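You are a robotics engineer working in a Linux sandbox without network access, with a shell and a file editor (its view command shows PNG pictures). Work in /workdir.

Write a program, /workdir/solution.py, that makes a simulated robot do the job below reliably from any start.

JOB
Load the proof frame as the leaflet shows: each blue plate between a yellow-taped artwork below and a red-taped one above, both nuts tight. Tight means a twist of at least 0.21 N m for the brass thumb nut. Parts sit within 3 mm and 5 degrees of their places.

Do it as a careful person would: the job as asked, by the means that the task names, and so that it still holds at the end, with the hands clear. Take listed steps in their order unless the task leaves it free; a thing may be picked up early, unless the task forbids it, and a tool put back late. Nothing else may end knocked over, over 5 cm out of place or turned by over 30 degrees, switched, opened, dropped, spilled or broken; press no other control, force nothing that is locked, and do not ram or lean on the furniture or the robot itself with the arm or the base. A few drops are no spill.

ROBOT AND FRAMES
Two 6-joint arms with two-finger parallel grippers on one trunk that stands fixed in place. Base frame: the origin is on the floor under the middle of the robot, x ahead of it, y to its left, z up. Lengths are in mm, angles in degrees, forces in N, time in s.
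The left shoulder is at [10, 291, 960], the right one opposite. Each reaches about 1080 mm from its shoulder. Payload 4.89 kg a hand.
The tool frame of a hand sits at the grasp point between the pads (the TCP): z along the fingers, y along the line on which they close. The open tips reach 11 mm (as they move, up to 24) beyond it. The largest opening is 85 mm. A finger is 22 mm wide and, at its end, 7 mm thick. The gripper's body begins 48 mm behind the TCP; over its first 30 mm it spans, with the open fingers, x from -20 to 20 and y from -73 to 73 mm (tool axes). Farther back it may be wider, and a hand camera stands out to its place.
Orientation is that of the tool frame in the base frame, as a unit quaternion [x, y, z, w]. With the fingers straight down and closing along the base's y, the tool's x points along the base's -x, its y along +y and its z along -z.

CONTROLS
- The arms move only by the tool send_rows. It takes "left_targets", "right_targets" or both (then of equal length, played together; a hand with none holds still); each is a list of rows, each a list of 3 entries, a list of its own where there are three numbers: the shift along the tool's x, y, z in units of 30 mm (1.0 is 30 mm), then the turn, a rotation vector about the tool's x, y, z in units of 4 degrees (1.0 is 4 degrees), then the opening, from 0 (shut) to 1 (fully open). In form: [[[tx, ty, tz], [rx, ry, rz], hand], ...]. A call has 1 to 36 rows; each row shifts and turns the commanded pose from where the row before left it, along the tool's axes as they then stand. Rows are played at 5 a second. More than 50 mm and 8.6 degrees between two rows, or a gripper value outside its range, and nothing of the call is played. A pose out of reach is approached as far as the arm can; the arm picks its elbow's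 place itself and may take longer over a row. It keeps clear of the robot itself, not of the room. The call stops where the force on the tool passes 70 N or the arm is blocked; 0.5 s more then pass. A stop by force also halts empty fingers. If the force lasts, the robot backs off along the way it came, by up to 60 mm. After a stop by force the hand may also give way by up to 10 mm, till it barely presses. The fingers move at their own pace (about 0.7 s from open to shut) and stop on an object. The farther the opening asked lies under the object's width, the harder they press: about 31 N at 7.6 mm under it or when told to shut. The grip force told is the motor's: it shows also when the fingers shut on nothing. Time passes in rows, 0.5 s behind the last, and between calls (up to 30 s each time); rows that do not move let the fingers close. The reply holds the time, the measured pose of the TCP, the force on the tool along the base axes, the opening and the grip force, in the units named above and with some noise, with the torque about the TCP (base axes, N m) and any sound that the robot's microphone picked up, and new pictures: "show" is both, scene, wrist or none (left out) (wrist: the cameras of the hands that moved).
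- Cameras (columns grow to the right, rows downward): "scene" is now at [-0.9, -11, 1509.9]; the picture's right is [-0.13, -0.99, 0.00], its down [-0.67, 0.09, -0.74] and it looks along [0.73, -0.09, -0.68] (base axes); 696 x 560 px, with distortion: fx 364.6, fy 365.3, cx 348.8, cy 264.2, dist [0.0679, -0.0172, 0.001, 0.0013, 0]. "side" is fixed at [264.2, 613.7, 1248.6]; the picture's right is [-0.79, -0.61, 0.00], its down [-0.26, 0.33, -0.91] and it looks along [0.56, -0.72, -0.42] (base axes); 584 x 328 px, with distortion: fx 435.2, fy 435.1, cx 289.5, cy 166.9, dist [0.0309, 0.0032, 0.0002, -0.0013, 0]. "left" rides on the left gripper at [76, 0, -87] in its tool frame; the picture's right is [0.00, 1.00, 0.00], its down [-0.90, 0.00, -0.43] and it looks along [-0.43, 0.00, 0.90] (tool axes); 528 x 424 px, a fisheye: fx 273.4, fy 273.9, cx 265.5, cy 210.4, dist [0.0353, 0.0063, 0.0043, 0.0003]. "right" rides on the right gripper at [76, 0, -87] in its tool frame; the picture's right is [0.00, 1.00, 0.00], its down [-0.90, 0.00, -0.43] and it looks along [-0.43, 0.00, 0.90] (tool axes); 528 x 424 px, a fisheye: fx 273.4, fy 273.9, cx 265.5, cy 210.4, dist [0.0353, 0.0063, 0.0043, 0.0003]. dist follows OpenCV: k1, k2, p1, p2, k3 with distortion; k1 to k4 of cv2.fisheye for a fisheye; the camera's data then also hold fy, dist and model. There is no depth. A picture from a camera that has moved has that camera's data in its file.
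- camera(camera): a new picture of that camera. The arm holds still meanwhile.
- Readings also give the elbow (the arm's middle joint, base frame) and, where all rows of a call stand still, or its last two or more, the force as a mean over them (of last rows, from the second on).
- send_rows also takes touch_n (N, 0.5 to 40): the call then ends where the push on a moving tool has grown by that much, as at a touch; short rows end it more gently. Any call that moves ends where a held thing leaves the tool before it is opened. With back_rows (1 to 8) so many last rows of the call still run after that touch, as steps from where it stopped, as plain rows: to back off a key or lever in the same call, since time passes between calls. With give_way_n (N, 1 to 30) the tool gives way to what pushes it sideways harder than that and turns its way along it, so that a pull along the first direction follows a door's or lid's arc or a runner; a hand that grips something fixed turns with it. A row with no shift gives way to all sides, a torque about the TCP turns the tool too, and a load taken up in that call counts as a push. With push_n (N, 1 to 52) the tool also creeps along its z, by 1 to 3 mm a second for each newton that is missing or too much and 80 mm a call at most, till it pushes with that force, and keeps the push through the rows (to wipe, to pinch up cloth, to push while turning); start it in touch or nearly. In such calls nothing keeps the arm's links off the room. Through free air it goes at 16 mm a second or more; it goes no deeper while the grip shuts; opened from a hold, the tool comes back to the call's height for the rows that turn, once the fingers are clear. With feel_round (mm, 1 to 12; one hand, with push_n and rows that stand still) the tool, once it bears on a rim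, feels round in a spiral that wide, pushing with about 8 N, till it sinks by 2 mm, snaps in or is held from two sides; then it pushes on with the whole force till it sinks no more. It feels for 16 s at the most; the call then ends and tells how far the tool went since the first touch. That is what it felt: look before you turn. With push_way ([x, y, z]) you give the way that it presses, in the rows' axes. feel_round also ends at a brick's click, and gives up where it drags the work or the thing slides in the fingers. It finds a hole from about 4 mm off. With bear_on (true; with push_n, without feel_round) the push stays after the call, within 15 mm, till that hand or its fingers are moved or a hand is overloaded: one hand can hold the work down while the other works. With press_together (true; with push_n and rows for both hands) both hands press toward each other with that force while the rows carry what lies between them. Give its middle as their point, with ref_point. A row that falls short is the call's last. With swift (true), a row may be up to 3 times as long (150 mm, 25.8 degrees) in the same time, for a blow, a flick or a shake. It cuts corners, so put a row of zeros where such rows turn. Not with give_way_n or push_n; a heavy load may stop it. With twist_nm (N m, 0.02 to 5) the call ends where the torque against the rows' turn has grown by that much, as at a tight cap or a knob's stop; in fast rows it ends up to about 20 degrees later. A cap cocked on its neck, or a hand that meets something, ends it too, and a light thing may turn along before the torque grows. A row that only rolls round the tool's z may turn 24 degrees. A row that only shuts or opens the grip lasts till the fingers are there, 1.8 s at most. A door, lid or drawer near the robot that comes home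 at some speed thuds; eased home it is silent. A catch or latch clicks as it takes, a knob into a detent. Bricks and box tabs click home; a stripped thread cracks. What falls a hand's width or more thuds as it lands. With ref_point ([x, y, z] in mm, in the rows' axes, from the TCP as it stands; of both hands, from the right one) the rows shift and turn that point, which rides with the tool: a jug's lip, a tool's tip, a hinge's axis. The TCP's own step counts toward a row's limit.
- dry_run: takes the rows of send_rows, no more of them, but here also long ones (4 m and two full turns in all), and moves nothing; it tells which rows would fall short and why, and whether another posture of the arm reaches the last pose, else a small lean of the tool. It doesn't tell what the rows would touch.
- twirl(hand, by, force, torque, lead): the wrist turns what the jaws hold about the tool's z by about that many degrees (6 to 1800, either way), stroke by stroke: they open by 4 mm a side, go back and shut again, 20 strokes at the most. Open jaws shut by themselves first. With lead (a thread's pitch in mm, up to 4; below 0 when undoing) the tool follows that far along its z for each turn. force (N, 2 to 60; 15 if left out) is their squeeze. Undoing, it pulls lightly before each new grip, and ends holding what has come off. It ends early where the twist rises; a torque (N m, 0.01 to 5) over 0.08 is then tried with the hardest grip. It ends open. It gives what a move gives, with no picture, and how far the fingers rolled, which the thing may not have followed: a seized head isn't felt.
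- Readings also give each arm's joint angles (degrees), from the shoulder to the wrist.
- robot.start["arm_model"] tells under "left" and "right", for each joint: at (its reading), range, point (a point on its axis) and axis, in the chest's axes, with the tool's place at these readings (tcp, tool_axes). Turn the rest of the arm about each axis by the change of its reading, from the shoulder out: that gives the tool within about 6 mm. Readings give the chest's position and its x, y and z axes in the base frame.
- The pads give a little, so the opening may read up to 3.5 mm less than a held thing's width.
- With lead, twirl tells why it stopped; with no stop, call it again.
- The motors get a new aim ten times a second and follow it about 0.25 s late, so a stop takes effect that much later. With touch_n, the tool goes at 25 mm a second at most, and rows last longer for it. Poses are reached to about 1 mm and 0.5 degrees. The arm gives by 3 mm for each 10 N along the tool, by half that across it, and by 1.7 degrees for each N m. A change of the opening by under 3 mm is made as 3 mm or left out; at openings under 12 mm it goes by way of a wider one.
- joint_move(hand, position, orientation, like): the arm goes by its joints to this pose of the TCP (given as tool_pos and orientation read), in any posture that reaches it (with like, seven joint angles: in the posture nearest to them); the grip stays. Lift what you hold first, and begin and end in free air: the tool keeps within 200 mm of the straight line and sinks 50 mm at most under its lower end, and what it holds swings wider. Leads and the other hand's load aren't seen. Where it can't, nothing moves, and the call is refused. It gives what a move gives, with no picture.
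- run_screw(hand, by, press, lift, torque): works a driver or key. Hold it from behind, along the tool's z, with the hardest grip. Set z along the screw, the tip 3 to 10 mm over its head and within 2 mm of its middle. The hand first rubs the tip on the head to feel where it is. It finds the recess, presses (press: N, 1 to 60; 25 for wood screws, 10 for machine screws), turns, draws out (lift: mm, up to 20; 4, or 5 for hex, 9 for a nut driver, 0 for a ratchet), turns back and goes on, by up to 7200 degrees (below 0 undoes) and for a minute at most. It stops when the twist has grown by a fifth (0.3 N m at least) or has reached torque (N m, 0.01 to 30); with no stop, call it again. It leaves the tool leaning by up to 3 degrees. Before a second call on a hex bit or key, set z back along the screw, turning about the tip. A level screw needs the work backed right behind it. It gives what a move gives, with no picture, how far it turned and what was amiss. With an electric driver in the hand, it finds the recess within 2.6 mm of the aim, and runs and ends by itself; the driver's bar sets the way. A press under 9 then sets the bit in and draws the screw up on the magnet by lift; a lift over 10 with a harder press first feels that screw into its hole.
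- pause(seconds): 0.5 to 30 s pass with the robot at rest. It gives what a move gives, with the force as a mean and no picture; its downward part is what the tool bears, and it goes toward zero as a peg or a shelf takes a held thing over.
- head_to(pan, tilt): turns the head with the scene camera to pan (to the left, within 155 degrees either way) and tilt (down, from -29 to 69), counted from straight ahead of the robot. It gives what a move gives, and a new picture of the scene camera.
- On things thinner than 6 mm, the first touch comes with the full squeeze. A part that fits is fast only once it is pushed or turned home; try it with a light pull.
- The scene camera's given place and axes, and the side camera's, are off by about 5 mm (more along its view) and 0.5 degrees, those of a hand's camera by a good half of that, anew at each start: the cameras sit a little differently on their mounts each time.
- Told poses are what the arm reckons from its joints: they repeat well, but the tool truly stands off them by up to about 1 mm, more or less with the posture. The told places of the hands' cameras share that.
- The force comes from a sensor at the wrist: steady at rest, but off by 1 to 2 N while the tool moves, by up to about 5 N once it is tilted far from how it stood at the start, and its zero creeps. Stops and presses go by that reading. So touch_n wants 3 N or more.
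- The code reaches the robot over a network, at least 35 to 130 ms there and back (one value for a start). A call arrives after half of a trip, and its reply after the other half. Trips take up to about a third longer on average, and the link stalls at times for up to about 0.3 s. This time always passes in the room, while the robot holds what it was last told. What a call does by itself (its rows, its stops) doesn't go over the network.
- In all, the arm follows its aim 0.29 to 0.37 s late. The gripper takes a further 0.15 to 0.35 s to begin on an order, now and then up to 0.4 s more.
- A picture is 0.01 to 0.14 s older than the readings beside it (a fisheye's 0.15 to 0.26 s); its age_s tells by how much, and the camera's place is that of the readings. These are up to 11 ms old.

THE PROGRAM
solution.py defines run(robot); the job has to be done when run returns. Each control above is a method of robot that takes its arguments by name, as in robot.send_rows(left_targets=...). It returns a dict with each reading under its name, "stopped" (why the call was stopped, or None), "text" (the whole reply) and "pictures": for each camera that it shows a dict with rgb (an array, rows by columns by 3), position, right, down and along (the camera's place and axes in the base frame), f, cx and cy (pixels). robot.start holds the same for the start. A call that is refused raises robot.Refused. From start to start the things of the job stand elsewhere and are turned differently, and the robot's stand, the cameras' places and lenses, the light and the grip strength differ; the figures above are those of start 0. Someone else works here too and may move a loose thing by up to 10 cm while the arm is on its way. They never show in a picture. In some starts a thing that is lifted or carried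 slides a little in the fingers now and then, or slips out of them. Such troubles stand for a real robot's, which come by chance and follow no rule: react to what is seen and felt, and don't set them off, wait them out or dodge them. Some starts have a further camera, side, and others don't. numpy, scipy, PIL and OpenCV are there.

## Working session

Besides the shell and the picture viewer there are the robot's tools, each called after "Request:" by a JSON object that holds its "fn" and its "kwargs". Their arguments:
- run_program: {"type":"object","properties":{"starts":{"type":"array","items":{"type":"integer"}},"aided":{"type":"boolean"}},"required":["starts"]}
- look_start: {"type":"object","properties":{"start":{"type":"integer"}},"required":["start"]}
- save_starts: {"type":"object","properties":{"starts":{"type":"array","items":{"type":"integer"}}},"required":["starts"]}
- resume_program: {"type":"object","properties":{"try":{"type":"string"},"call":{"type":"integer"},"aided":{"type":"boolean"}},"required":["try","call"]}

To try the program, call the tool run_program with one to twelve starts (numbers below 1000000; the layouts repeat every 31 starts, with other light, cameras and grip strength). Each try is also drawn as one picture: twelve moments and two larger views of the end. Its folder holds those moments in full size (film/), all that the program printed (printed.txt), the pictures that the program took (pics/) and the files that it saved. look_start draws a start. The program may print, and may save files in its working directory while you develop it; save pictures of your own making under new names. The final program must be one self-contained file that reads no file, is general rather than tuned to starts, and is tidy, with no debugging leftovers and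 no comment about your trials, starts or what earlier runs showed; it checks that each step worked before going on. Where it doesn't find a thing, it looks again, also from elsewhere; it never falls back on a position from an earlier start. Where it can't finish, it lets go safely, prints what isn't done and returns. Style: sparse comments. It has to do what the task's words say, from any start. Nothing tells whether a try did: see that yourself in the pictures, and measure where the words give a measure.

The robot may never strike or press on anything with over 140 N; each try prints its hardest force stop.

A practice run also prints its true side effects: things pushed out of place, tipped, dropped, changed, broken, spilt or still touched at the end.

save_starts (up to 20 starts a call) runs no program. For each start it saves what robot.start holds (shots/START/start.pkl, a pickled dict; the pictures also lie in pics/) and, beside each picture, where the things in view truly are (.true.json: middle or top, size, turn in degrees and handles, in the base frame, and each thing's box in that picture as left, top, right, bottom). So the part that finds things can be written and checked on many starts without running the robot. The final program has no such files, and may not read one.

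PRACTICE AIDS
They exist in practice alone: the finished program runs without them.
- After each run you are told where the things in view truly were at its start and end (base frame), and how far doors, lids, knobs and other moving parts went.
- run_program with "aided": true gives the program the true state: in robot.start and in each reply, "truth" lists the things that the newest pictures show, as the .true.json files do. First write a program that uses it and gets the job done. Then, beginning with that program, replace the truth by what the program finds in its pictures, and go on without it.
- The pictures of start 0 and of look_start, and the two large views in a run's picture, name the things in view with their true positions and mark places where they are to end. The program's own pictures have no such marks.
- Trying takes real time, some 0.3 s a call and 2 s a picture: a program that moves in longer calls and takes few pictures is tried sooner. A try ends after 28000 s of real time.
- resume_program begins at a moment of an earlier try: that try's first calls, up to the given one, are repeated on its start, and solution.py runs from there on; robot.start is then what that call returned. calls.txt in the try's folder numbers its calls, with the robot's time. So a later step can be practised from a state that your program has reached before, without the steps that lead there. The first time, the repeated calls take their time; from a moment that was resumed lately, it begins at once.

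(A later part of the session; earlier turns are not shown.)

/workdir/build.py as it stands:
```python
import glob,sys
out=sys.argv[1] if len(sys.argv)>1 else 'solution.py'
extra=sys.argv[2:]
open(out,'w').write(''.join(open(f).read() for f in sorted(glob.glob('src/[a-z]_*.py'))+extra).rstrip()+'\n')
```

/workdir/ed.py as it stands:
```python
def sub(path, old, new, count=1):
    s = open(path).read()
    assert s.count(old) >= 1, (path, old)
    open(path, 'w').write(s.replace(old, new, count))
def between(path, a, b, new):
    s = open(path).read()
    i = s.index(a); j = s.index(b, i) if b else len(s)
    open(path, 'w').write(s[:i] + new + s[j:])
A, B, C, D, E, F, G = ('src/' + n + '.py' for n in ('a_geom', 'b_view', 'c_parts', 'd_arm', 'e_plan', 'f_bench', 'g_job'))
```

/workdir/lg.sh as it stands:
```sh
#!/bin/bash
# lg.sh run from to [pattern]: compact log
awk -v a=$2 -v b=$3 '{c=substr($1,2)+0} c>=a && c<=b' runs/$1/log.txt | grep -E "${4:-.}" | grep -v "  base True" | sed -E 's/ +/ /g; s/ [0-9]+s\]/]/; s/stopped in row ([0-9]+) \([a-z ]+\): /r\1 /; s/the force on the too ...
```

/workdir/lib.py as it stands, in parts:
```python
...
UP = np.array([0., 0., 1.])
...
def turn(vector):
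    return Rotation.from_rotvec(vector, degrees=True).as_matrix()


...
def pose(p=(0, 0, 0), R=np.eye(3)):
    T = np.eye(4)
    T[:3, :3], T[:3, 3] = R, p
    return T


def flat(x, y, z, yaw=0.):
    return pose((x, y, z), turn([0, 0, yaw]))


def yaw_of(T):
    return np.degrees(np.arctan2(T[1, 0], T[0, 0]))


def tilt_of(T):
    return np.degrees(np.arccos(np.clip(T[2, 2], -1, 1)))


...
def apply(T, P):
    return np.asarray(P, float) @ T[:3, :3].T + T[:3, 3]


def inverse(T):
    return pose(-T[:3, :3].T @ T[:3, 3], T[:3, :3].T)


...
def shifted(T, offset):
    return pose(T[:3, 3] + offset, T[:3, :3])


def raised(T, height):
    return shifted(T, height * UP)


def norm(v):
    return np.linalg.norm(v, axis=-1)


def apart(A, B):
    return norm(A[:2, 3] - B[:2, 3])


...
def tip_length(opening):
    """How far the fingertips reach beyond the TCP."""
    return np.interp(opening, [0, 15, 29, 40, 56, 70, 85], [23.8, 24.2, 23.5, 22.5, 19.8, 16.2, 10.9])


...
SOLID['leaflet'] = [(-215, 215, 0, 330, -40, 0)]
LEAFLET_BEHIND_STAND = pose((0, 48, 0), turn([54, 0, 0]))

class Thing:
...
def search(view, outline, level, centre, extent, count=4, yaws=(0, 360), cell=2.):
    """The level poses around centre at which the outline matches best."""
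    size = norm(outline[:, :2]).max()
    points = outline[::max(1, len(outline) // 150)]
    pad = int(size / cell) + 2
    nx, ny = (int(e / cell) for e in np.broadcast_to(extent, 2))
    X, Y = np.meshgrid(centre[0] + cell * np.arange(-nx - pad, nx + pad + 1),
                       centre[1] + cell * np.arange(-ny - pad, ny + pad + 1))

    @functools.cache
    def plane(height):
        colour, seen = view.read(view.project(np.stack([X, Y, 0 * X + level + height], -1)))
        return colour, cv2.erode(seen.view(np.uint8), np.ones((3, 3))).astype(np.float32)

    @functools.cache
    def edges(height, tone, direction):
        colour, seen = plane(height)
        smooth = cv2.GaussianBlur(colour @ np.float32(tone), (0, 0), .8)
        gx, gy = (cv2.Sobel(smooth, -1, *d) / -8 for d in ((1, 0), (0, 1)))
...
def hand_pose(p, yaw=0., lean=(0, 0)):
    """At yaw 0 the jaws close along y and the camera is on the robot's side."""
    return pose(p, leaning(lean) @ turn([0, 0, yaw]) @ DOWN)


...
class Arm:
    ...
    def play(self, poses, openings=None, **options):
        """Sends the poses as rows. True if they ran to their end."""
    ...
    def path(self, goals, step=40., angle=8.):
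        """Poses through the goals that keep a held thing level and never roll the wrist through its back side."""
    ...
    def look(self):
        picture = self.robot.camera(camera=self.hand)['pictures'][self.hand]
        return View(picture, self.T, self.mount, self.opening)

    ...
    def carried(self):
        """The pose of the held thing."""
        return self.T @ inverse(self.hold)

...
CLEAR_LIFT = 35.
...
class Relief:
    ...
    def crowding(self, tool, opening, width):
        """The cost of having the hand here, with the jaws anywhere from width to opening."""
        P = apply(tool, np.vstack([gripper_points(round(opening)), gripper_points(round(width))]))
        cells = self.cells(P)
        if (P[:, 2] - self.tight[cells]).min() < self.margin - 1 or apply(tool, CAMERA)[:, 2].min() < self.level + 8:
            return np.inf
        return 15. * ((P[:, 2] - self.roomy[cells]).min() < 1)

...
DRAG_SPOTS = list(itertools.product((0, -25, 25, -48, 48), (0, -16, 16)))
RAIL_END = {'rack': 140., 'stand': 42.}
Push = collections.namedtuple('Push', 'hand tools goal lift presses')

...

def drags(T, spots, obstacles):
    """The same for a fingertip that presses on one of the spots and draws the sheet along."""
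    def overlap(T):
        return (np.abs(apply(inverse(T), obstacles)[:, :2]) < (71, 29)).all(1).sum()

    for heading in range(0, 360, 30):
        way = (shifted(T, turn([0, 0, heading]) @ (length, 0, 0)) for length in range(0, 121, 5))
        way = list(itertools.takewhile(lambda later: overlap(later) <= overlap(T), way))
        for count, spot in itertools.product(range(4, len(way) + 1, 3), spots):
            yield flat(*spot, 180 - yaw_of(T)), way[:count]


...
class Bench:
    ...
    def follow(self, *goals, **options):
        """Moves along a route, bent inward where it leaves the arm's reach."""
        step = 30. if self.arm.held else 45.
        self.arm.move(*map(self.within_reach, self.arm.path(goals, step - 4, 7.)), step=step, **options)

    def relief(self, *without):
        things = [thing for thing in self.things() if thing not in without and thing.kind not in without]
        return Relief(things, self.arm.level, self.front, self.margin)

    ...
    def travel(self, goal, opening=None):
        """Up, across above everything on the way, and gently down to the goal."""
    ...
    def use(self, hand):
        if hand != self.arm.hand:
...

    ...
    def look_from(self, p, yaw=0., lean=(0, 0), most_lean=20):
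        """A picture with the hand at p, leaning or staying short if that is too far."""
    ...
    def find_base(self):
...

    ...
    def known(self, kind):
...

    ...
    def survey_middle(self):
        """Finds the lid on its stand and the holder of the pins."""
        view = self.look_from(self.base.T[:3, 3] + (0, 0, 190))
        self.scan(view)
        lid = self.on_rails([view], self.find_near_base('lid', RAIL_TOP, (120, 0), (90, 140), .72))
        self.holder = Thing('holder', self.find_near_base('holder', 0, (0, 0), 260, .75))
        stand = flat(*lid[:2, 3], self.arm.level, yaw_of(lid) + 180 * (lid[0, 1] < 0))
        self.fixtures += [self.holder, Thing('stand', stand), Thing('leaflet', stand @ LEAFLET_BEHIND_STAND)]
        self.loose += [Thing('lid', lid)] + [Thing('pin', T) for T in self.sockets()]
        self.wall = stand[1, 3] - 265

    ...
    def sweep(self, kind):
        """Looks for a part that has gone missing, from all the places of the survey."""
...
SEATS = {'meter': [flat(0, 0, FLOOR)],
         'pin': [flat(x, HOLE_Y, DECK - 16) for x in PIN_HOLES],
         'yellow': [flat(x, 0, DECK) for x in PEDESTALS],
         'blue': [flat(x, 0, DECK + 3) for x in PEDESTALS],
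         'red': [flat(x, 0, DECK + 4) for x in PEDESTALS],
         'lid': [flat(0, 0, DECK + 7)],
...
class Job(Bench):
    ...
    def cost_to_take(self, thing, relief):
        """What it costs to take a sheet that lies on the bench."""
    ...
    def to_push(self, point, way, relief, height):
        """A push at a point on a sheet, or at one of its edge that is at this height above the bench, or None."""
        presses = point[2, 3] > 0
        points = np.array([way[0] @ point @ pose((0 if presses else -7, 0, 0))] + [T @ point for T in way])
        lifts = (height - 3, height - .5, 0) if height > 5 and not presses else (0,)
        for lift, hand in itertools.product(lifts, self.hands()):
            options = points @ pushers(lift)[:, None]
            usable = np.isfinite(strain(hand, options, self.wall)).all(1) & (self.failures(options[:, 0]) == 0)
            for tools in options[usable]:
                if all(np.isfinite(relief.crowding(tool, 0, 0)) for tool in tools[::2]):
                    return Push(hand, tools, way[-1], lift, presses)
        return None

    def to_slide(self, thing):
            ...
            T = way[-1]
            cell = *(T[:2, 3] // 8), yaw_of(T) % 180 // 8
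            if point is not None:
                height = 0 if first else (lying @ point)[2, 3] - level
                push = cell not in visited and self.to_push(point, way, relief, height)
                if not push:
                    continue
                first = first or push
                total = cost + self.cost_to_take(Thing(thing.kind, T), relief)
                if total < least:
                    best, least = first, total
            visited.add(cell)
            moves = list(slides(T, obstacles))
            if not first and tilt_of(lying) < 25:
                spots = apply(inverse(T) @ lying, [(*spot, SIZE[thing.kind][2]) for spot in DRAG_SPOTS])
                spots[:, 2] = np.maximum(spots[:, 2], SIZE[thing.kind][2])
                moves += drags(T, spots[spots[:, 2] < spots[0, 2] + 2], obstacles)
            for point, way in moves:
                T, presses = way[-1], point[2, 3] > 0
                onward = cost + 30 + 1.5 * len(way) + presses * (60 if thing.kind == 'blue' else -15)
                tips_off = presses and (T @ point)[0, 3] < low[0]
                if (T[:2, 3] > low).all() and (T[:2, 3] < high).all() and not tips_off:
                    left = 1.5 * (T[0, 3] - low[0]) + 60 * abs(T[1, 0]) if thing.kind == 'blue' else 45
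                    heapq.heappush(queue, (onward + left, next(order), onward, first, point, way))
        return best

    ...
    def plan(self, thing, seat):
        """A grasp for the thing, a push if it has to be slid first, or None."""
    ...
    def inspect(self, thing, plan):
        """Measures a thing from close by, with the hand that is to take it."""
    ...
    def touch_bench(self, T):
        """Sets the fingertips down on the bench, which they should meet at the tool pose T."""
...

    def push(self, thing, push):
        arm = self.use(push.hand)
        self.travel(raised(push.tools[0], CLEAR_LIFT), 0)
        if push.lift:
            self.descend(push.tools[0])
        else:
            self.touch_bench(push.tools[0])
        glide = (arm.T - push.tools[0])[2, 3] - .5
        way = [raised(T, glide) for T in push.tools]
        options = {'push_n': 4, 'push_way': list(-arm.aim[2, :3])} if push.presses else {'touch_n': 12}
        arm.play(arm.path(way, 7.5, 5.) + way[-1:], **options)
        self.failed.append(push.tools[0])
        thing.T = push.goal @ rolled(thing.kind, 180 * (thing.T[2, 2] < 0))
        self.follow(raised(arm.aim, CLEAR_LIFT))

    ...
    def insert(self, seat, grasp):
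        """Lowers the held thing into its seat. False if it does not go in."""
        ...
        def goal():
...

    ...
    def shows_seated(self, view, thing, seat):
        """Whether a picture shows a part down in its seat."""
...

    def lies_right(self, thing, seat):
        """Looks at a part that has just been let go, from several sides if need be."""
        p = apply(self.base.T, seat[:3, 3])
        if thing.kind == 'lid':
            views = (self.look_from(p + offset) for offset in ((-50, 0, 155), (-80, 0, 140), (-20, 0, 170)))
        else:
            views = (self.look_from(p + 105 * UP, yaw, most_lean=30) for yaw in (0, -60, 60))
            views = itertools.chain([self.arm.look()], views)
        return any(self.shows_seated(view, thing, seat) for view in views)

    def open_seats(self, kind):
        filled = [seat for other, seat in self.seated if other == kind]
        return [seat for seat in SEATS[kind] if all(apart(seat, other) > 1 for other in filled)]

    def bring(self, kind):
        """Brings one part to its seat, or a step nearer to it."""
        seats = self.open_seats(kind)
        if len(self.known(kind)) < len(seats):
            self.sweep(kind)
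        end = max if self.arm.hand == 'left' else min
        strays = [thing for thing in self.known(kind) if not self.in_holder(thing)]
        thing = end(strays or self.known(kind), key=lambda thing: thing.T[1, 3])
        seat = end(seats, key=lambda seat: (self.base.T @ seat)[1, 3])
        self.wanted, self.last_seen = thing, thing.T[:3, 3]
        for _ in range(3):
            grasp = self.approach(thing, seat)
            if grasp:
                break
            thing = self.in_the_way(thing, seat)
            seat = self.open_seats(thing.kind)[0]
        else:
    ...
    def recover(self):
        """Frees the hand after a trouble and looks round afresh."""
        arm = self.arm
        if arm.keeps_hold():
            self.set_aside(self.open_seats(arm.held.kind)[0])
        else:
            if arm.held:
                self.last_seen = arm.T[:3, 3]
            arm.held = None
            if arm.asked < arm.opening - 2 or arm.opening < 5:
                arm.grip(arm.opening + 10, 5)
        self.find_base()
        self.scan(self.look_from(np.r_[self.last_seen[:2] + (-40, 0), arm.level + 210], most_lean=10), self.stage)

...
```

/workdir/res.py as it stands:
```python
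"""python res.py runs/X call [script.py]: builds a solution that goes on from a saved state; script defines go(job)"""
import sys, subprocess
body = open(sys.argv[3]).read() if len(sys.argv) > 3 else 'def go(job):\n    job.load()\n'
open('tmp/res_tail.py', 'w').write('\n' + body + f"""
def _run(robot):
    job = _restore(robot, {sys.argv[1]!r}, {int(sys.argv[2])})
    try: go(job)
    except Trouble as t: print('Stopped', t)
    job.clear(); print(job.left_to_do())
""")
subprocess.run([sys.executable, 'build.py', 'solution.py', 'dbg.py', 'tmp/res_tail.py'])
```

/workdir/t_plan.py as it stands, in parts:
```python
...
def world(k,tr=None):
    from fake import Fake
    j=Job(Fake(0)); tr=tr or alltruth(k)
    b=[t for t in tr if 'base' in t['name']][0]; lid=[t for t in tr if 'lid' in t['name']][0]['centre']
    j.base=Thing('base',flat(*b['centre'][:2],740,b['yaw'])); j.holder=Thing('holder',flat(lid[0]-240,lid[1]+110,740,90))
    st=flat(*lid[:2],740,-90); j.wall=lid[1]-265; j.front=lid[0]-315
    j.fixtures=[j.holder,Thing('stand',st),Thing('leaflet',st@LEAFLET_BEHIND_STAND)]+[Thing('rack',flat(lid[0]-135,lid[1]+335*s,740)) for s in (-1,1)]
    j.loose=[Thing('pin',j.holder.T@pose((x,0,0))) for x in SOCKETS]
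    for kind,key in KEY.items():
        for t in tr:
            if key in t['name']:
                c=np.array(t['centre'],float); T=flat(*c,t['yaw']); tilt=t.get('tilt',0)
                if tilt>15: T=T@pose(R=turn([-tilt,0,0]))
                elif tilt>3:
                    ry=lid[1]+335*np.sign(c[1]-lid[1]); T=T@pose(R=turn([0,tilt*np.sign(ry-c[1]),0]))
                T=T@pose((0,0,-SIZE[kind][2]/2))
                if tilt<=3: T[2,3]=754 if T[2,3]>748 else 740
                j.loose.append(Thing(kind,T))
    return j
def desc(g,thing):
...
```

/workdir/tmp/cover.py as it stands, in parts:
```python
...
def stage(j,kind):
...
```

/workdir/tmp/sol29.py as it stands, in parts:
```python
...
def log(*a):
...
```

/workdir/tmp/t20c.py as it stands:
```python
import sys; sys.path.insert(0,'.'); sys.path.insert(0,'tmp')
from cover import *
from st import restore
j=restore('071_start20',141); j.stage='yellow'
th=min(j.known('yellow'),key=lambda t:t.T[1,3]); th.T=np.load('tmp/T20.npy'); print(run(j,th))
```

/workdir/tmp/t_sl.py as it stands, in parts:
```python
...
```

View /workdir/tmp/m.png

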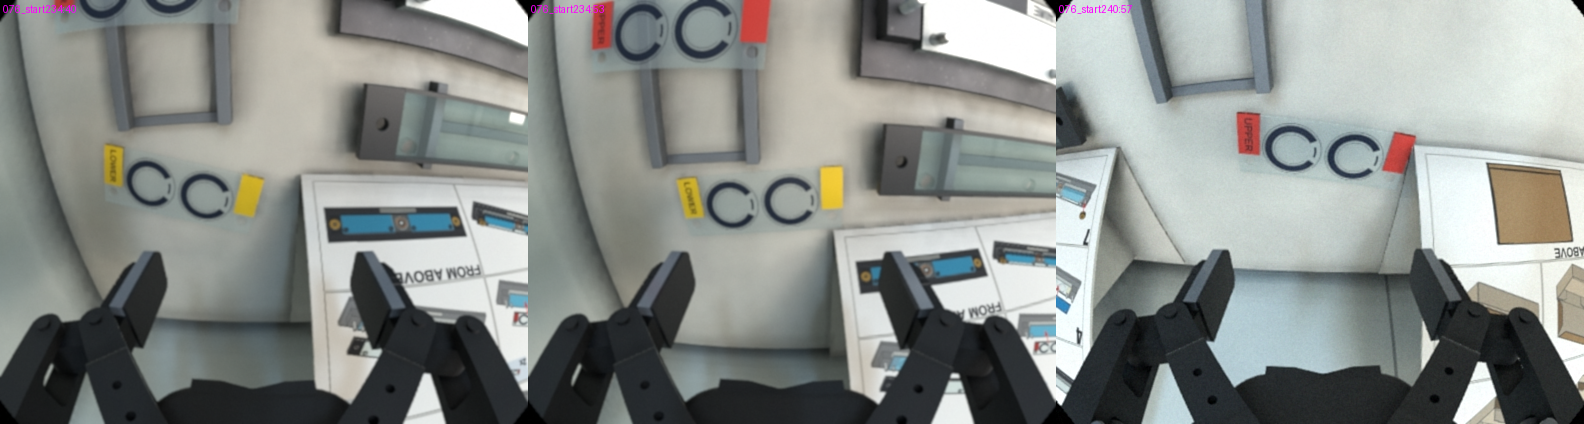

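```bash
cd /workdir; python - <<'E'
from ed import *
sub(C,"LEAFLET_BEHIND_STAND = pose((0, 48, 0), turn([54, 0, 0]))","# The leaflets of this job and of the next one along the bench, from the lid's stand.\nLEAFLETS = [pose((x, 48, 0), turn([54, 0, 0])) for x in (0, -700)]")
sub(F,"[self.holder, Thing('stand', stand), Thing('leaflet', stand @ LEAFLET_BEHIND_STAND)]","[self.holder, Thing('stand', stand)] + [Thing('leaflet', stand @ T) for T in LEAFLETS]")
sub(G,"        self.failed.append(push.tools[0])\n","")
sub(G,"        arm = self.use(push.hand)\n","        arm = self.use(push.hand)\n        self.failed.append(push.tools[0])\n")
between(G,"    def lies_right(","    def open_seats",'''    def seat_views(self, kind, seat):
        p = apply(self.base.T, seat[:3, 3])
        if kind == 'lid':
            return (self.look_from(p + offset) for offset in ((-50, 0, 155), (-80, 0, 140), (-20, 0, 170)))
        return (self.look_from(p + 105 * UP, yaw, most_lean=30) for yaw in (0, -60, 60))

    def lies_right(self, thing, seat):
        """Looks at a part that has just been let go, from several sides if need be."""
        views = itertools.chain([] if thing.kind == 'lid' else [self.arm.look()], self.seat_views(thing.kind, seat))
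        return any(self.shows_seated(view, thing, seat) for view in views)

    def fell_home(self, kind, seat):
        """Whether a part that was lost above its seat has dropped into it."""
        thing = Thing(kind, self.base.T @ seat)
        if norm((self.last_seen - thing.T[:3, 3])[:2]) > 12:
            return False
        return sum(self.shows_seated(view, thing, seat) for view in self.seat_views(kind, seat)) >= 2

''')
sub(G,'''        if len(self.known(kind)) < len(seats):
            self.sweep(kind)''','''        if len(self.known(kind)) < len(seats):
            for seat in seats:
                if self.fell_home(kind, seat):
                    self.seated.append((kind, seat))
                    return
            self.sweep(kind)''')
sub(G,"self.last_seen = arm.T[:3, 3]","self.last_seen = arm.carried()[:3, 3]")
sub('t_plan.py',"Thing('leaflet',st@LEAFLET_BEHIND_STAND)]","*[Thing('leaflet',st@T) for T in LEAFLETS]]")
E
grep -n LEAFLET_BEHIND src/* *.py tmp/cover.py | grep -v "^lib\|^solution" | cut -c1-80
cat > tmp/go_tw.py <<'E'
def go(job):
    job.stage = 'yellow'; arm = job.use('right')
    th = min(job.known('yellow'), key=lambda t: t.T[1, 3])
    job.inspect(th, None)
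    for opening, force, shift, spin, yaw0, lean in ((34, 6, (25, 0), 20, -65, 30), (34, 4, (0, 0), -20, -45, 30), (34, 9, (0, 0), 20, -65, 30), (0, 4, (15, 0), -20, -45, 30), (34, 6, (-15, 10), 20, -65, 38)):
        c = np.r_[th.T[:2, 3], arm.level + 3]
        def tool(s):
            yaw = yaw0 + s * spin
            T = hand_pose((0, 0, 0), yaw, -lean * turn([0, 0, yaw])[:2, 0])
            edge = apply(T, (11 * np.sign(-T[2, 0]), 0, tip_length(opening)))
            return shifted(T, c + s * np.r_[shift, 0] - edge)
        job.travel(raised(tool(0), 35), opening); job.touch_bench(tool(0))
        glide = (arm.T - tool(0))[2, 3] - .5
        way = [raised(tool(s), glide) for s in [0] * 4 + list(np.linspace(0, 1, 11)) + [1]]
        T0 = th.T
        arm.play(way, push_n=force, push_way=list(-arm.aim[2, :3]))
        job.follow(raised(arm.aim, 35))
        th.T = shifted(th.T, np.r_[shift, 0]) @ flat(0, 0, 0, spin / 2)
        job.inspect(th, None)
        log('RESULT', opening, force, shift, spin, '->', (th.T - T0)[:2, 3], round(yaw_of(th.T) - yaw_of(T0), 1))
E
grep "== bring yellow" runs/076_start234/log.txt | head -1; python res.py runs/076_start234 127 tmp/go_tw.py
```

```text
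[127 p38 310s] == bring yellow
```

Request:
{"fn": "resume_program", "kwargs": {"try": "076_start234", "call": 127}}

```text
start 234: the program ran to its end; ended at 422 s after 50 calls; force stops 0; side effects: none; picture: runs/077_start234/film.png
truly, at the start (base frame, mm): proof frame base middle [835.0, -161.0, 771.0], turned -91.0 degrees; yellow-taped lower artwork middle [717.0, 205.0, 755.0], turned -89.0 degrees; red-taped upper artwork middle [922.0, 206.0, 755.0], turned -84.0 degrees; small blue test plate middle [804.0, 202.0, 754.0], turned -87.0 degrees; register pin middle [700.0, 27.0, 757.0], turned -90.0 degrees; register pin middle [700.0, -18.0, 757.0], turned -90.0 degrees; yellow-taped lower artwork middle [987.0, -491.0, 741.0], turned -105.0 degrees; red-taped upper artwork middle [840.0, -501.0, 755.0], turned -96.0 degrees; small blue test plate middle [718.0, -469.0, 754.0], turned -94.0 degrees; register pin middle [700.0, -63.0, 757.0], turned -90.0 degrees; register pin middle [700.0, -108.0, 757.0], turned -90.0 degrees; orange light meter middle [645.0, 30.0, 750.0], turned -79.0 degrees; clear pressure lid middle [940.0, -150.0, 758.0], turned -90.0 degrees; brass thumb nut middle [718.0, -210.0, 747.0], turned 40.0 degrees; brass thumb nut middle [670.0, -268.0, 747.0], turned 69.0 degrees
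truly, at the end (base frame, mm): proof frame base middle [835.0, -161.0, 771.0], turned -91.0 degrees; yellow-taped lower artwork middle [717.0, 205.0, 755.0], turned -89.0 degrees; red-taped upper artwork middle [922.0, 206.0, 755.0], turned -84.0 degrees; small blue test plate middle [804.0, 202.0, 754.0], turned -87.0 degrees; register pin middle [855.0, -5.0, 770.0], turned -1.0 degrees; register pin middle [852.0, -127.0, 770.0], turned -46.0 degrees; yellow-taped lower artwork middle [1010.0, -484.0, 741.0], turned -85.0 degrees; red-taped upper artwork middle [840.0, -501.0, 755.0], turned -96.0 degrees; small blue test plate middle [718.0, -469.0, 754.0], turned -94.0 degrees; register pin middle [851.0, -195.0, 770.0], turned -136.0 degrees; register pin middle [848.0, -317.0, 770.0], turned -16.0 degrees; orange light meter middle [836.0, -161.0, 763.0], turned 10.0 degrees; clear pressure lid middle [940.0, -150.0, 758.0], turned -90.0 degrees; brass thumb nut middle [718.0, -210.0, 747.0], turned 40.0 degrees; brass thumb nut middle [670.0, -268.0, 747.0], turned 69.0 degrees; red mesh tin middle [755.0, 690.0, 749.0], turned -90.0 degrees
['2 x yellow-taped artwork', '2 x blue plate', '2 x red-taped artwork', '1 x lid', '2 x thumb nut', 'tightening 2 x thumb nut']
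```

```bash
cd /workdir; R=$(ls runs | tail -1); ./lg.sh $R 0 9999 "RESULT|TROUBLE|touch|Error"; cat > tmp/go_fh.py <<'E'
def go(job):
    job.stage = 'pin'
    for hand in ('right', 'left'):
        job.use(hand); job.find_base()
        for seat in SEATS['pin']:
            th = Thing('pin', job.base.T @ seat)
            log('RESULT', hand, seat[0, 3], any(apart(seat, s) < 1 for s in job.open_seats('pin')) and 'EMPTY' or 'filled', [bool(job.shows_seated(v, th, seat)) for v in job.seat_views('pin', seat)])
    for kind in ('nut', 'meter', 'yellow', 'blue', 'lid'):
        seat = SEATS[kind][-1]; th = Thing(kind, job.base.T @ seat)
        log('RESULT', kind, [bool(job.shows_seated(v, th, seat)) for v in job.seat_views(kind, seat)])
E
grep "== bring pin" runs/076_start232/log.txt | head -5
```

```text
[135 p3] {'touch_n': 3} [986.8, -489.9, 768.4] F [-0.1, 0.4, 1.8] op 34 r7 touch
[140 p4] RESULT 34 6 (25, 0) 20 -> [24.1 -0.7] 17.3
[144 p4] {'touch_n': 3} [1010.6, -490.6, 768.3] F [0.1, 1.1, 1.6] op 34 r8 touch
[149 p5] RESULT 34 4 (0, 0) -20 -> [-1.4 1.7] -0.6
[153 p5] {'touch_n': 3} [1009.6, -488.7, 768.5] F [-0.5, 1.1, 1.7] op 34.4 r9 touch
[158 p6] RESULT 34 9 (0, 0) 20 -> [-0.9 -0.2] 0.9
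[162 p6] {'touch_n': 3} [1007.7, -488.9, 768.9] F [-0.5, 1.2, 0.8] op 0 r8 touch
[167 p7] RESULT 0 4 (15, 0) -20 -> [13.4 -0.3] -7.5
[171 p7] {'touch_n': 3} [1020.5, -485.3, 767.6] F [0, 0.8, 2.5] op 34.4 r10 touch
[176 p8] RESULT 34 6 (-15, 10) 20 -> [-12 6.7] 9.9
[58 p22 136s] == bring pin
[75 p26 181s] == bring pin
[92 p30 219s] == bring pin
[109 p34 252s] == bring pin
[131 p39 306s] == bring pin
```

```bash
cd /workdir; python - <<'E'
from ed import *
between(E,"def drags(","@functools.cache\ndef pushers",'''def drags(T, spots, spins, obstacles):
    """The same for fingertips that press on one of the spots and draw the sheet along, turning it as it goes."""
    def overlap(T):
        return (np.abs(apply(inverse(T), obstacles)[:, :2]) < (71, 29)).all(1).sum()

    for heading, spin in itertools.product(range(0, 360, 30), spins):
        way = (shifted(T, turn([0, 0, heading]) @ (length, 0, 0)) @ flat(0, 0, 0, np.clip(spin * length, -30, 30))
               for length in range(0, 121, 5))
        way = list(itertools.takewhile(lambda later: overlap(later) <= overlap(T), way))
        for count, spot in itertools.product(range(4, len(way) + 1, 2), spots):
            yield flat(*spot, 180 - yaw_of(way[count - 1])), way[:count]


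''')
sub(E,"'hand tools goal lift presses')","'hand tools opening goal lift presses')")
sub(E,"RAIL_END =","DRAG_SPINS = (0, .45, -.45)\nRAIL_END =")
sub(G,"moves += drags(T, spots[spots[:, 2] < spots[0, 2] + 2], obstacles)","spins = DRAG_SPINS if tilt_of(lying) < 3 else (0,)\n                moves += drags(T, spots[spots[:, 2] < spots[0, 2] + 2], spins, obstacles)")
sub(G,'''        presses = point[2, 3] > 0
        points =''','''        presses = point[2, 3] > 0
        # It takes two fingertips, set apart, to turn a sheet by pressing on it.
        opening = 34 if presses and abs(yaw_of(inverse(way[0]) @ way[-1])) > 1 else 0
        points =''')
sub(G,'''relief.crowding(tool, 0, 0)) for tool in tools[::2]):
                    return Push(hand, tools, way[-1], lift, presses)''','''relief.crowding(tool, opening, opening)) for tool in tools[::2]):
                    return Push(hand, tools, opening, way[-1], lift, presses)''')
sub(G,"self.travel(raised(push.tools[0], CLEAR_LIFT), 0)","self.travel(raised(push.tools[0], CLEAR_LIFT), push.opening)")
sub(G,"{'push_n': 4, 'push_way'","{'push_n': 5, 'push_way'")
sub(G,"arm.play(arm.path(way, 7.5, 5.) + way[-1:], **options)","arm.play(arm.path(way[:1] * 2 + way + way[-1:], 7.5, 5.), **options)")
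E
awk 'length>120' src/*.py; python build.py lib.py; (python tmp/t_sl.py 3 4 8 11 15 17 > tmp/o1.txt &) ; sleep 3; python tmp/t_sl.py 20 22 23 27 28 29 30; python tmp/t20c.py; cat tmp/o1.txt
```

```text
True L20 red [1011.  189.] y-96 drag[981. 206.] relay ['L57[y100 l-2,9 x-55 o70]'] 16s
True L22 red [1005.  191.] y-120 drag[1028.  230.] relay ['L69[y40 l-23,-19 x8 o70]'] 15s
True L23 red [1051.  215.] y-98 drag[1051.  260.] drag[1034.  290.] relay ['L72[y118 l-9,18 x-56 o70]'] 61s
True L27 red [988. 148.] y-101 drag[1020.  204.] relay ['L68[y108 l-11,33 x-10 o70]'] 15s
True L28 yellow [1015. -506.] y-94 drag[ 980. -506.] relay ['R66[y102 l-1,4 x-59 o70]'] 13s
True L29 red [987. 177.] y-107 drag[987. 242.] relay ['L68[y102 l-7,34 x-18 o70]'] 14s
True L30 yellow [1004. -455.] y-85 drag[ 996. -468.] relay ['R151[y102 l-3,16 x-54 o63]'] 11s
(True, ['drag[1022. -465.]', 'drag[ 995. -513.]', 'relay'])
True L3 red [1019.  221.] y-125 drag[1019.  246.] relay ['L63[y44 l-18,-17 x14 o70]'] 12s
True L4 red [1005.  149.] y-105 drag[1005.  214.] relay ['L61[y104 l-7,29 x-8 o70]'] 16s
True L8 red [1017.  163.] y-95 drag[1000.  193.] relay ['L62[y101 l-7,34 x-3 o70]'] 18s
True L11 yellow [ 976. -563.] y-90 relay ['R89[y90 l-0,20 x-56 o70]'] 3s
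True L11 red [991.  59.] y-92 drag[991. 124.] relay ['L53[y117 l-11,22 x1 o70]'] 17s
True L15 yellow [1023. -567.] y-72 relay ['R86[y108 l-12,38 x-11 o70]'] 3s
True L15 red [1001.  101.] y-93 drag[1001.  146.] relay ['L63[y107 l-9,29 x-8 o70]'] 27s
True L17 yellow [ 987. -491.] y-105 drag[ 987. -546.] ['R58[y100 l-6,34 x-3 o70]'] 12s
```

```bash
cd /workdir; python - <<'E'
from ed import *
sub(G,"total = cost + self.cost_to_take(","total = cost + 2 * self.cost_to_take(")
sub(G,"left = 1.5 * (T[0, 3] - low[0]) + 60 * abs(T[1, 0]) if thing.kind == 'blue' else 45","left = 45 + 1.5 * (T[0, 3] - low[0]) + 60 * abs(T[1, 0]) if thing.kind == 'blue' else 95")
E
python build.py lib.py; (python tmp/t_sl.py 3 4 8 11 15 17 > tmp/o1.txt;  python tmp/cover.py blue 0 6 >> tmp/o1.txt ) & sleep 3; python tmp/t_sl.py 20 22 23 27 28 29 30; python tmp/t20c.py; wait; cut -c1-170 tmp/o1.txt; python res.py runs/076_start232 92 tmp/go_fh.py
```

```text
True L20 red [1011.  189.] y-96 drag[981. 206.] relay ['L57[y100 l-2,9 x-55 o70]'] 17s
True L22 red [1005.  191.] y-120 drag[1028.  230.] relay ['L69[y40 l-23,-19 x8 o70]'] 15s
True L23 red [1051.  215.] y-98 drag[1051.  260.] drag[1034.  290.] relay ['L72[y118 l-9,18 x-56 o70]'] 56s
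True L27 red [988. 148.] y-101 drag[1020.  204.] relay ['L68[y108 l-11,33 x-10 o70]'] 15s
True L28 yellow [1015. -506.] y-94 drag[ 980. -506.] relay ['R66[y102 l-1,4 x-59 o70]'] 19s
True L29 red [987. 177.] y-107 drag[987. 242.] relay ['L68[y102 l-7,34 x-18 o70]'] 21s
True L30 yellow [1004. -455.] y-85 drag[ 996. -468.] relay ['R151[y102 l-3,16 x-54 o63]'] 15s
(True, ['drag[1022. -465.]', 'drag[ 995. -513.]', 'relay'])
True L3 red [1019.  221.] y-125 drag[1019.  246.] relay ['L63[y44 l-18,-17 x14 o70]'] 12s
True L4 red [1005.  149.] y-105 drag[1005.  214.] relay ['L61[y104 l-7,29 x-8 o70]'] 18s
True L8 red [1017.  163.] y-95 drag[1000.  193.] relay ['L62[y101 l-7,34 x-3 o70]'] 16s
True L11 yellow [ 976. -563.] y-90 relay ['R89[y90 l-0,20 x-56 o70]'] 3s
True L11 red [991.  59.] y-92 drag[1024.  115.] relay ['L68[y117 l-16,31 x-10 o70]'] 17s
True L15 yellow [1023. -567.] y-72 relay ['R86[y108 l-12,38 x-11 o70]'] 4s
True L15 red [1001.  101.] y-93 drag[1001.  136.] relay ['L69[y103 l-9,39 x-4 o70]'] 26s
True L17 yellow [ 987. -491.] y-105 drag[ 987. -546.] ['R58[y100 l-6,34 x-3 o70]'] 15s
OK   0 L13 lid940,-150 blue [783. 306.] y-92 m0 relay 11s
OK   1 L7 lid940,-150 blue [836. 311.] y-103 m0 relay 9s
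OK   4 L11 lid940,-250 blue [828. 215.] y-96 m0 relay 12s
OK   5 L10 lid940,-150 blue [824. 310.] y-99 m0 relay 6s
```

Request:
{"fn": "resume_program", "kwargs": {"try": "076_start232", "call": 92}}

```text
start 232: the program ran to its end; ended at 379 s after 92 calls; force stops 0; side effects: none; picture: runs/078_start232/film.png
truly, at the start (base frame, mm): proof frame base middle [816.0, -275.0, 771.0], turned 93.0 degrees; yellow-taped lower artwork middle [726.0, 70.0, 755.0], turned -87.0 degrees; red-taped upper artwork middle [1001.0, 101.0, 741.0], turned -93.0 degrees; small blue test plate middle [818.0, 69.0, 754.0], turned -92.0 degrees; register pin middle [700.0, -73.0, 757.0], turned -90.0 degrees; register pin middle [700.0, -118.0, 757.0], turned -90.0 degrees; yellow-taped lower artwork middle [1023.0, -567.0, 741.0], turned -72.0 degrees; red-taped upper artwork middle [792.0, -569.0, 755.0], turned -93.0 degrees; small blue test plate middle [689.0, -573.0, 754.0], turned -87.0 degrees; register pin middle [700.0, -163.0, 757.0], turned -90.0 degrees; register pin middle [700.0, -208.0, 757.0], turned -90.0 degrees; orange light meter middle [669.0, -258.0, 750.0], turned -91.0 degrees; clear pressure lid middle [940.0, -250.0, 758.0], turned -90.0 degrees; brass thumb nut middle [687.0, -310.0, 747.0], turned -50.0 degrees; brass thumb nut middle [671.0, -373.0, 747.0], turned -72.0 degrees
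truly, at the end (base frame, mm): proof frame base middle [816.0, -275.0, 771.0], turned 93.0 degrees; yellow-taped lower artwork middle [726.0, 70.0, 755.0], turned -87.0 degrees; red-taped upper artwork middle [1001.0, 101.0, 741.0], turned -93.0 degrees; small blue test plate middle [818.0, 69.0, 754.0], turned -92.0 degrees; register pin middle [700.0, -73.0, 757.0], turned -90.0 degrees; register pin middle [700.0, -118.0, 757.0], turned -90.0 degrees; yellow-taped lower artwork middle [1023.0, -567.0, 741.0], turned -72.0 degrees; red-taped upper artwork middle [792.0, -569.0, 755.0], turned -93.0 degrees; small blue test plate middle [689.0, -573.0, 754.0], turned -87.0 degrees; register pin middle [802.0, -310.0, 770.0], turned -42.0 degrees; register pin middle [808.0, -432.0, 770.0], turned -162.0 degrees; orange light meter middle [816.0, -275.0, 763.0], turned -178.0 degrees; clear pressure lid middle [940.0, -250.0, 758.0], turned -90.0 degrees; brass thumb nut middle [687.0, -310.0, 747.0], turned -50.0 degrees; brass thumb nut middle [671.0, -373.0, 747.0], turned -72.0 degrees; red mesh tin middle [755.0, 590.0, 749.0], turned -90.0 degrees
['2 x register pin', '2 x yellow-taped artwork', '2 x blue plate', '2 x red-taped artwork', '1 x lid', '2 x thumb nut', 'tightening 2 x thumb nut']
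```

```bash
cd /workdir; R=$(ls runs | tail -1); ./lg.sh $R 0 9999 "RESULT|TROUBLE|touch|Error"
```

```text
[102 p6] RESULT right -156 filled [True, True, True]
[108 p9] RESULT right -34 filled [True, True, True]
[114 p12] RESULT right 34 EMPTY [False, False, False]
[120 p15] RESULT right 156 EMPTY [False, False, False]
[130 p19] RESULT left -156 filled [True, True, True]
[138 p22] RESULT left -34 filled [True, True, True]
[145 p25] RESULT left 34 EMPTY [False, False, False]
[151 p28] RESULT left 156 EMPTY [False, False, False]
[157 p31] RESULT nut [False, False, False]
[164 p34] RESULT meter [True, True, True]
[171 p37] RESULT yellow [False, False, False]
[177 p40] RESULT blue [False, False, False]
[183 p43] RESULT lid [False, False, False]
```

```bash
cd /workdir; python - <<'E'
from ed import *
sub(G,"total = cost + 2 * self.cost_to_take(","total = cost + self.cost_to_take(")
sub(G,"left = 45 + 1.5 * (T[0, 3] - low[0]) + 60 * abs(T[1, 0]) if thing.kind == 'blue' else 95","left = 1.5 * (T[0, 3] - low[0]) + 60 * abs(T[1, 0]) if thing.kind == 'blue' else 45")
E
cat > tmp/t30.py <<'E'
import sys; sys.path.insert(0,'.'); sys.path.insert(0,'tmp')
from cover import *
j=world(30); stage(j,'yellow'); th=min(j.known('yellow'),key=lambda t:t.T[1,3]); j.wanted=th
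seat=min(j.open_seats('yellow'),key=lambda s:(j.base.T@s)[1,3])
p=j.plan(th,seat); th.T=p.goal; print(th.T[:2,3],yaw_of(th.T),j.cost_to_take(th,j.relief(th)))
for w in (j.to_rest,j.to_seat):
    g=w(th,seat); print(g and (desc(g,th),g.goal[:2,3]))
E
python tmp/t30.py
```

```text
[ 996. -468.] -78.25000000000001 38.9001336882597
('R151[y102 l-3,16 x-54 o63]', array([ 760., -485.]))
('R53[y102 l-5,24 x-6 o70]', array([ 813., -240.]))
```

```bash
cd /workdir && ls && wc -l src/*.py && awk 'length>120' src/*.py && cat build.py
```

```text
build.py
cl.sh
crop.py
dbg.py
ds.py
dv.py
ed.py
exp1.py
exp2.py
exp3.py
exp4.py
exp5.py
exp6.py
exp7.py
exp8.py
exp_common.py
fake.py
inject.py
lg.sh
lib.py
lib0.py
mont.py
old
pics
res.py
runs
rv.py
shots
solution.py
src
start0
strays.py
t2.py
t3.py
t_cal.py
t_find.py
t_plan.py
t_round.py
t_stray.py
tmp
truth.py
vt.py
    84 src/a_geom.py
   211 src/b_view.py
   220 src/c_parts.py
   170 src/c_round.py
   162 src/d_arm.py
   338 src/e_plan.py
   364 src/f_bench.py
   641 src/g_job.py
  2190 total
import glob,sys
out=sys.argv[1] if len(sys.argv)>1 else 'solution.py'
extra=sys.argv[2:]
open(out,'w').write(''.join(open(f).read() for f in sorted(glob.glob('src/[a-z]_*.py'))+extra).rstrip()+'\n')
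```

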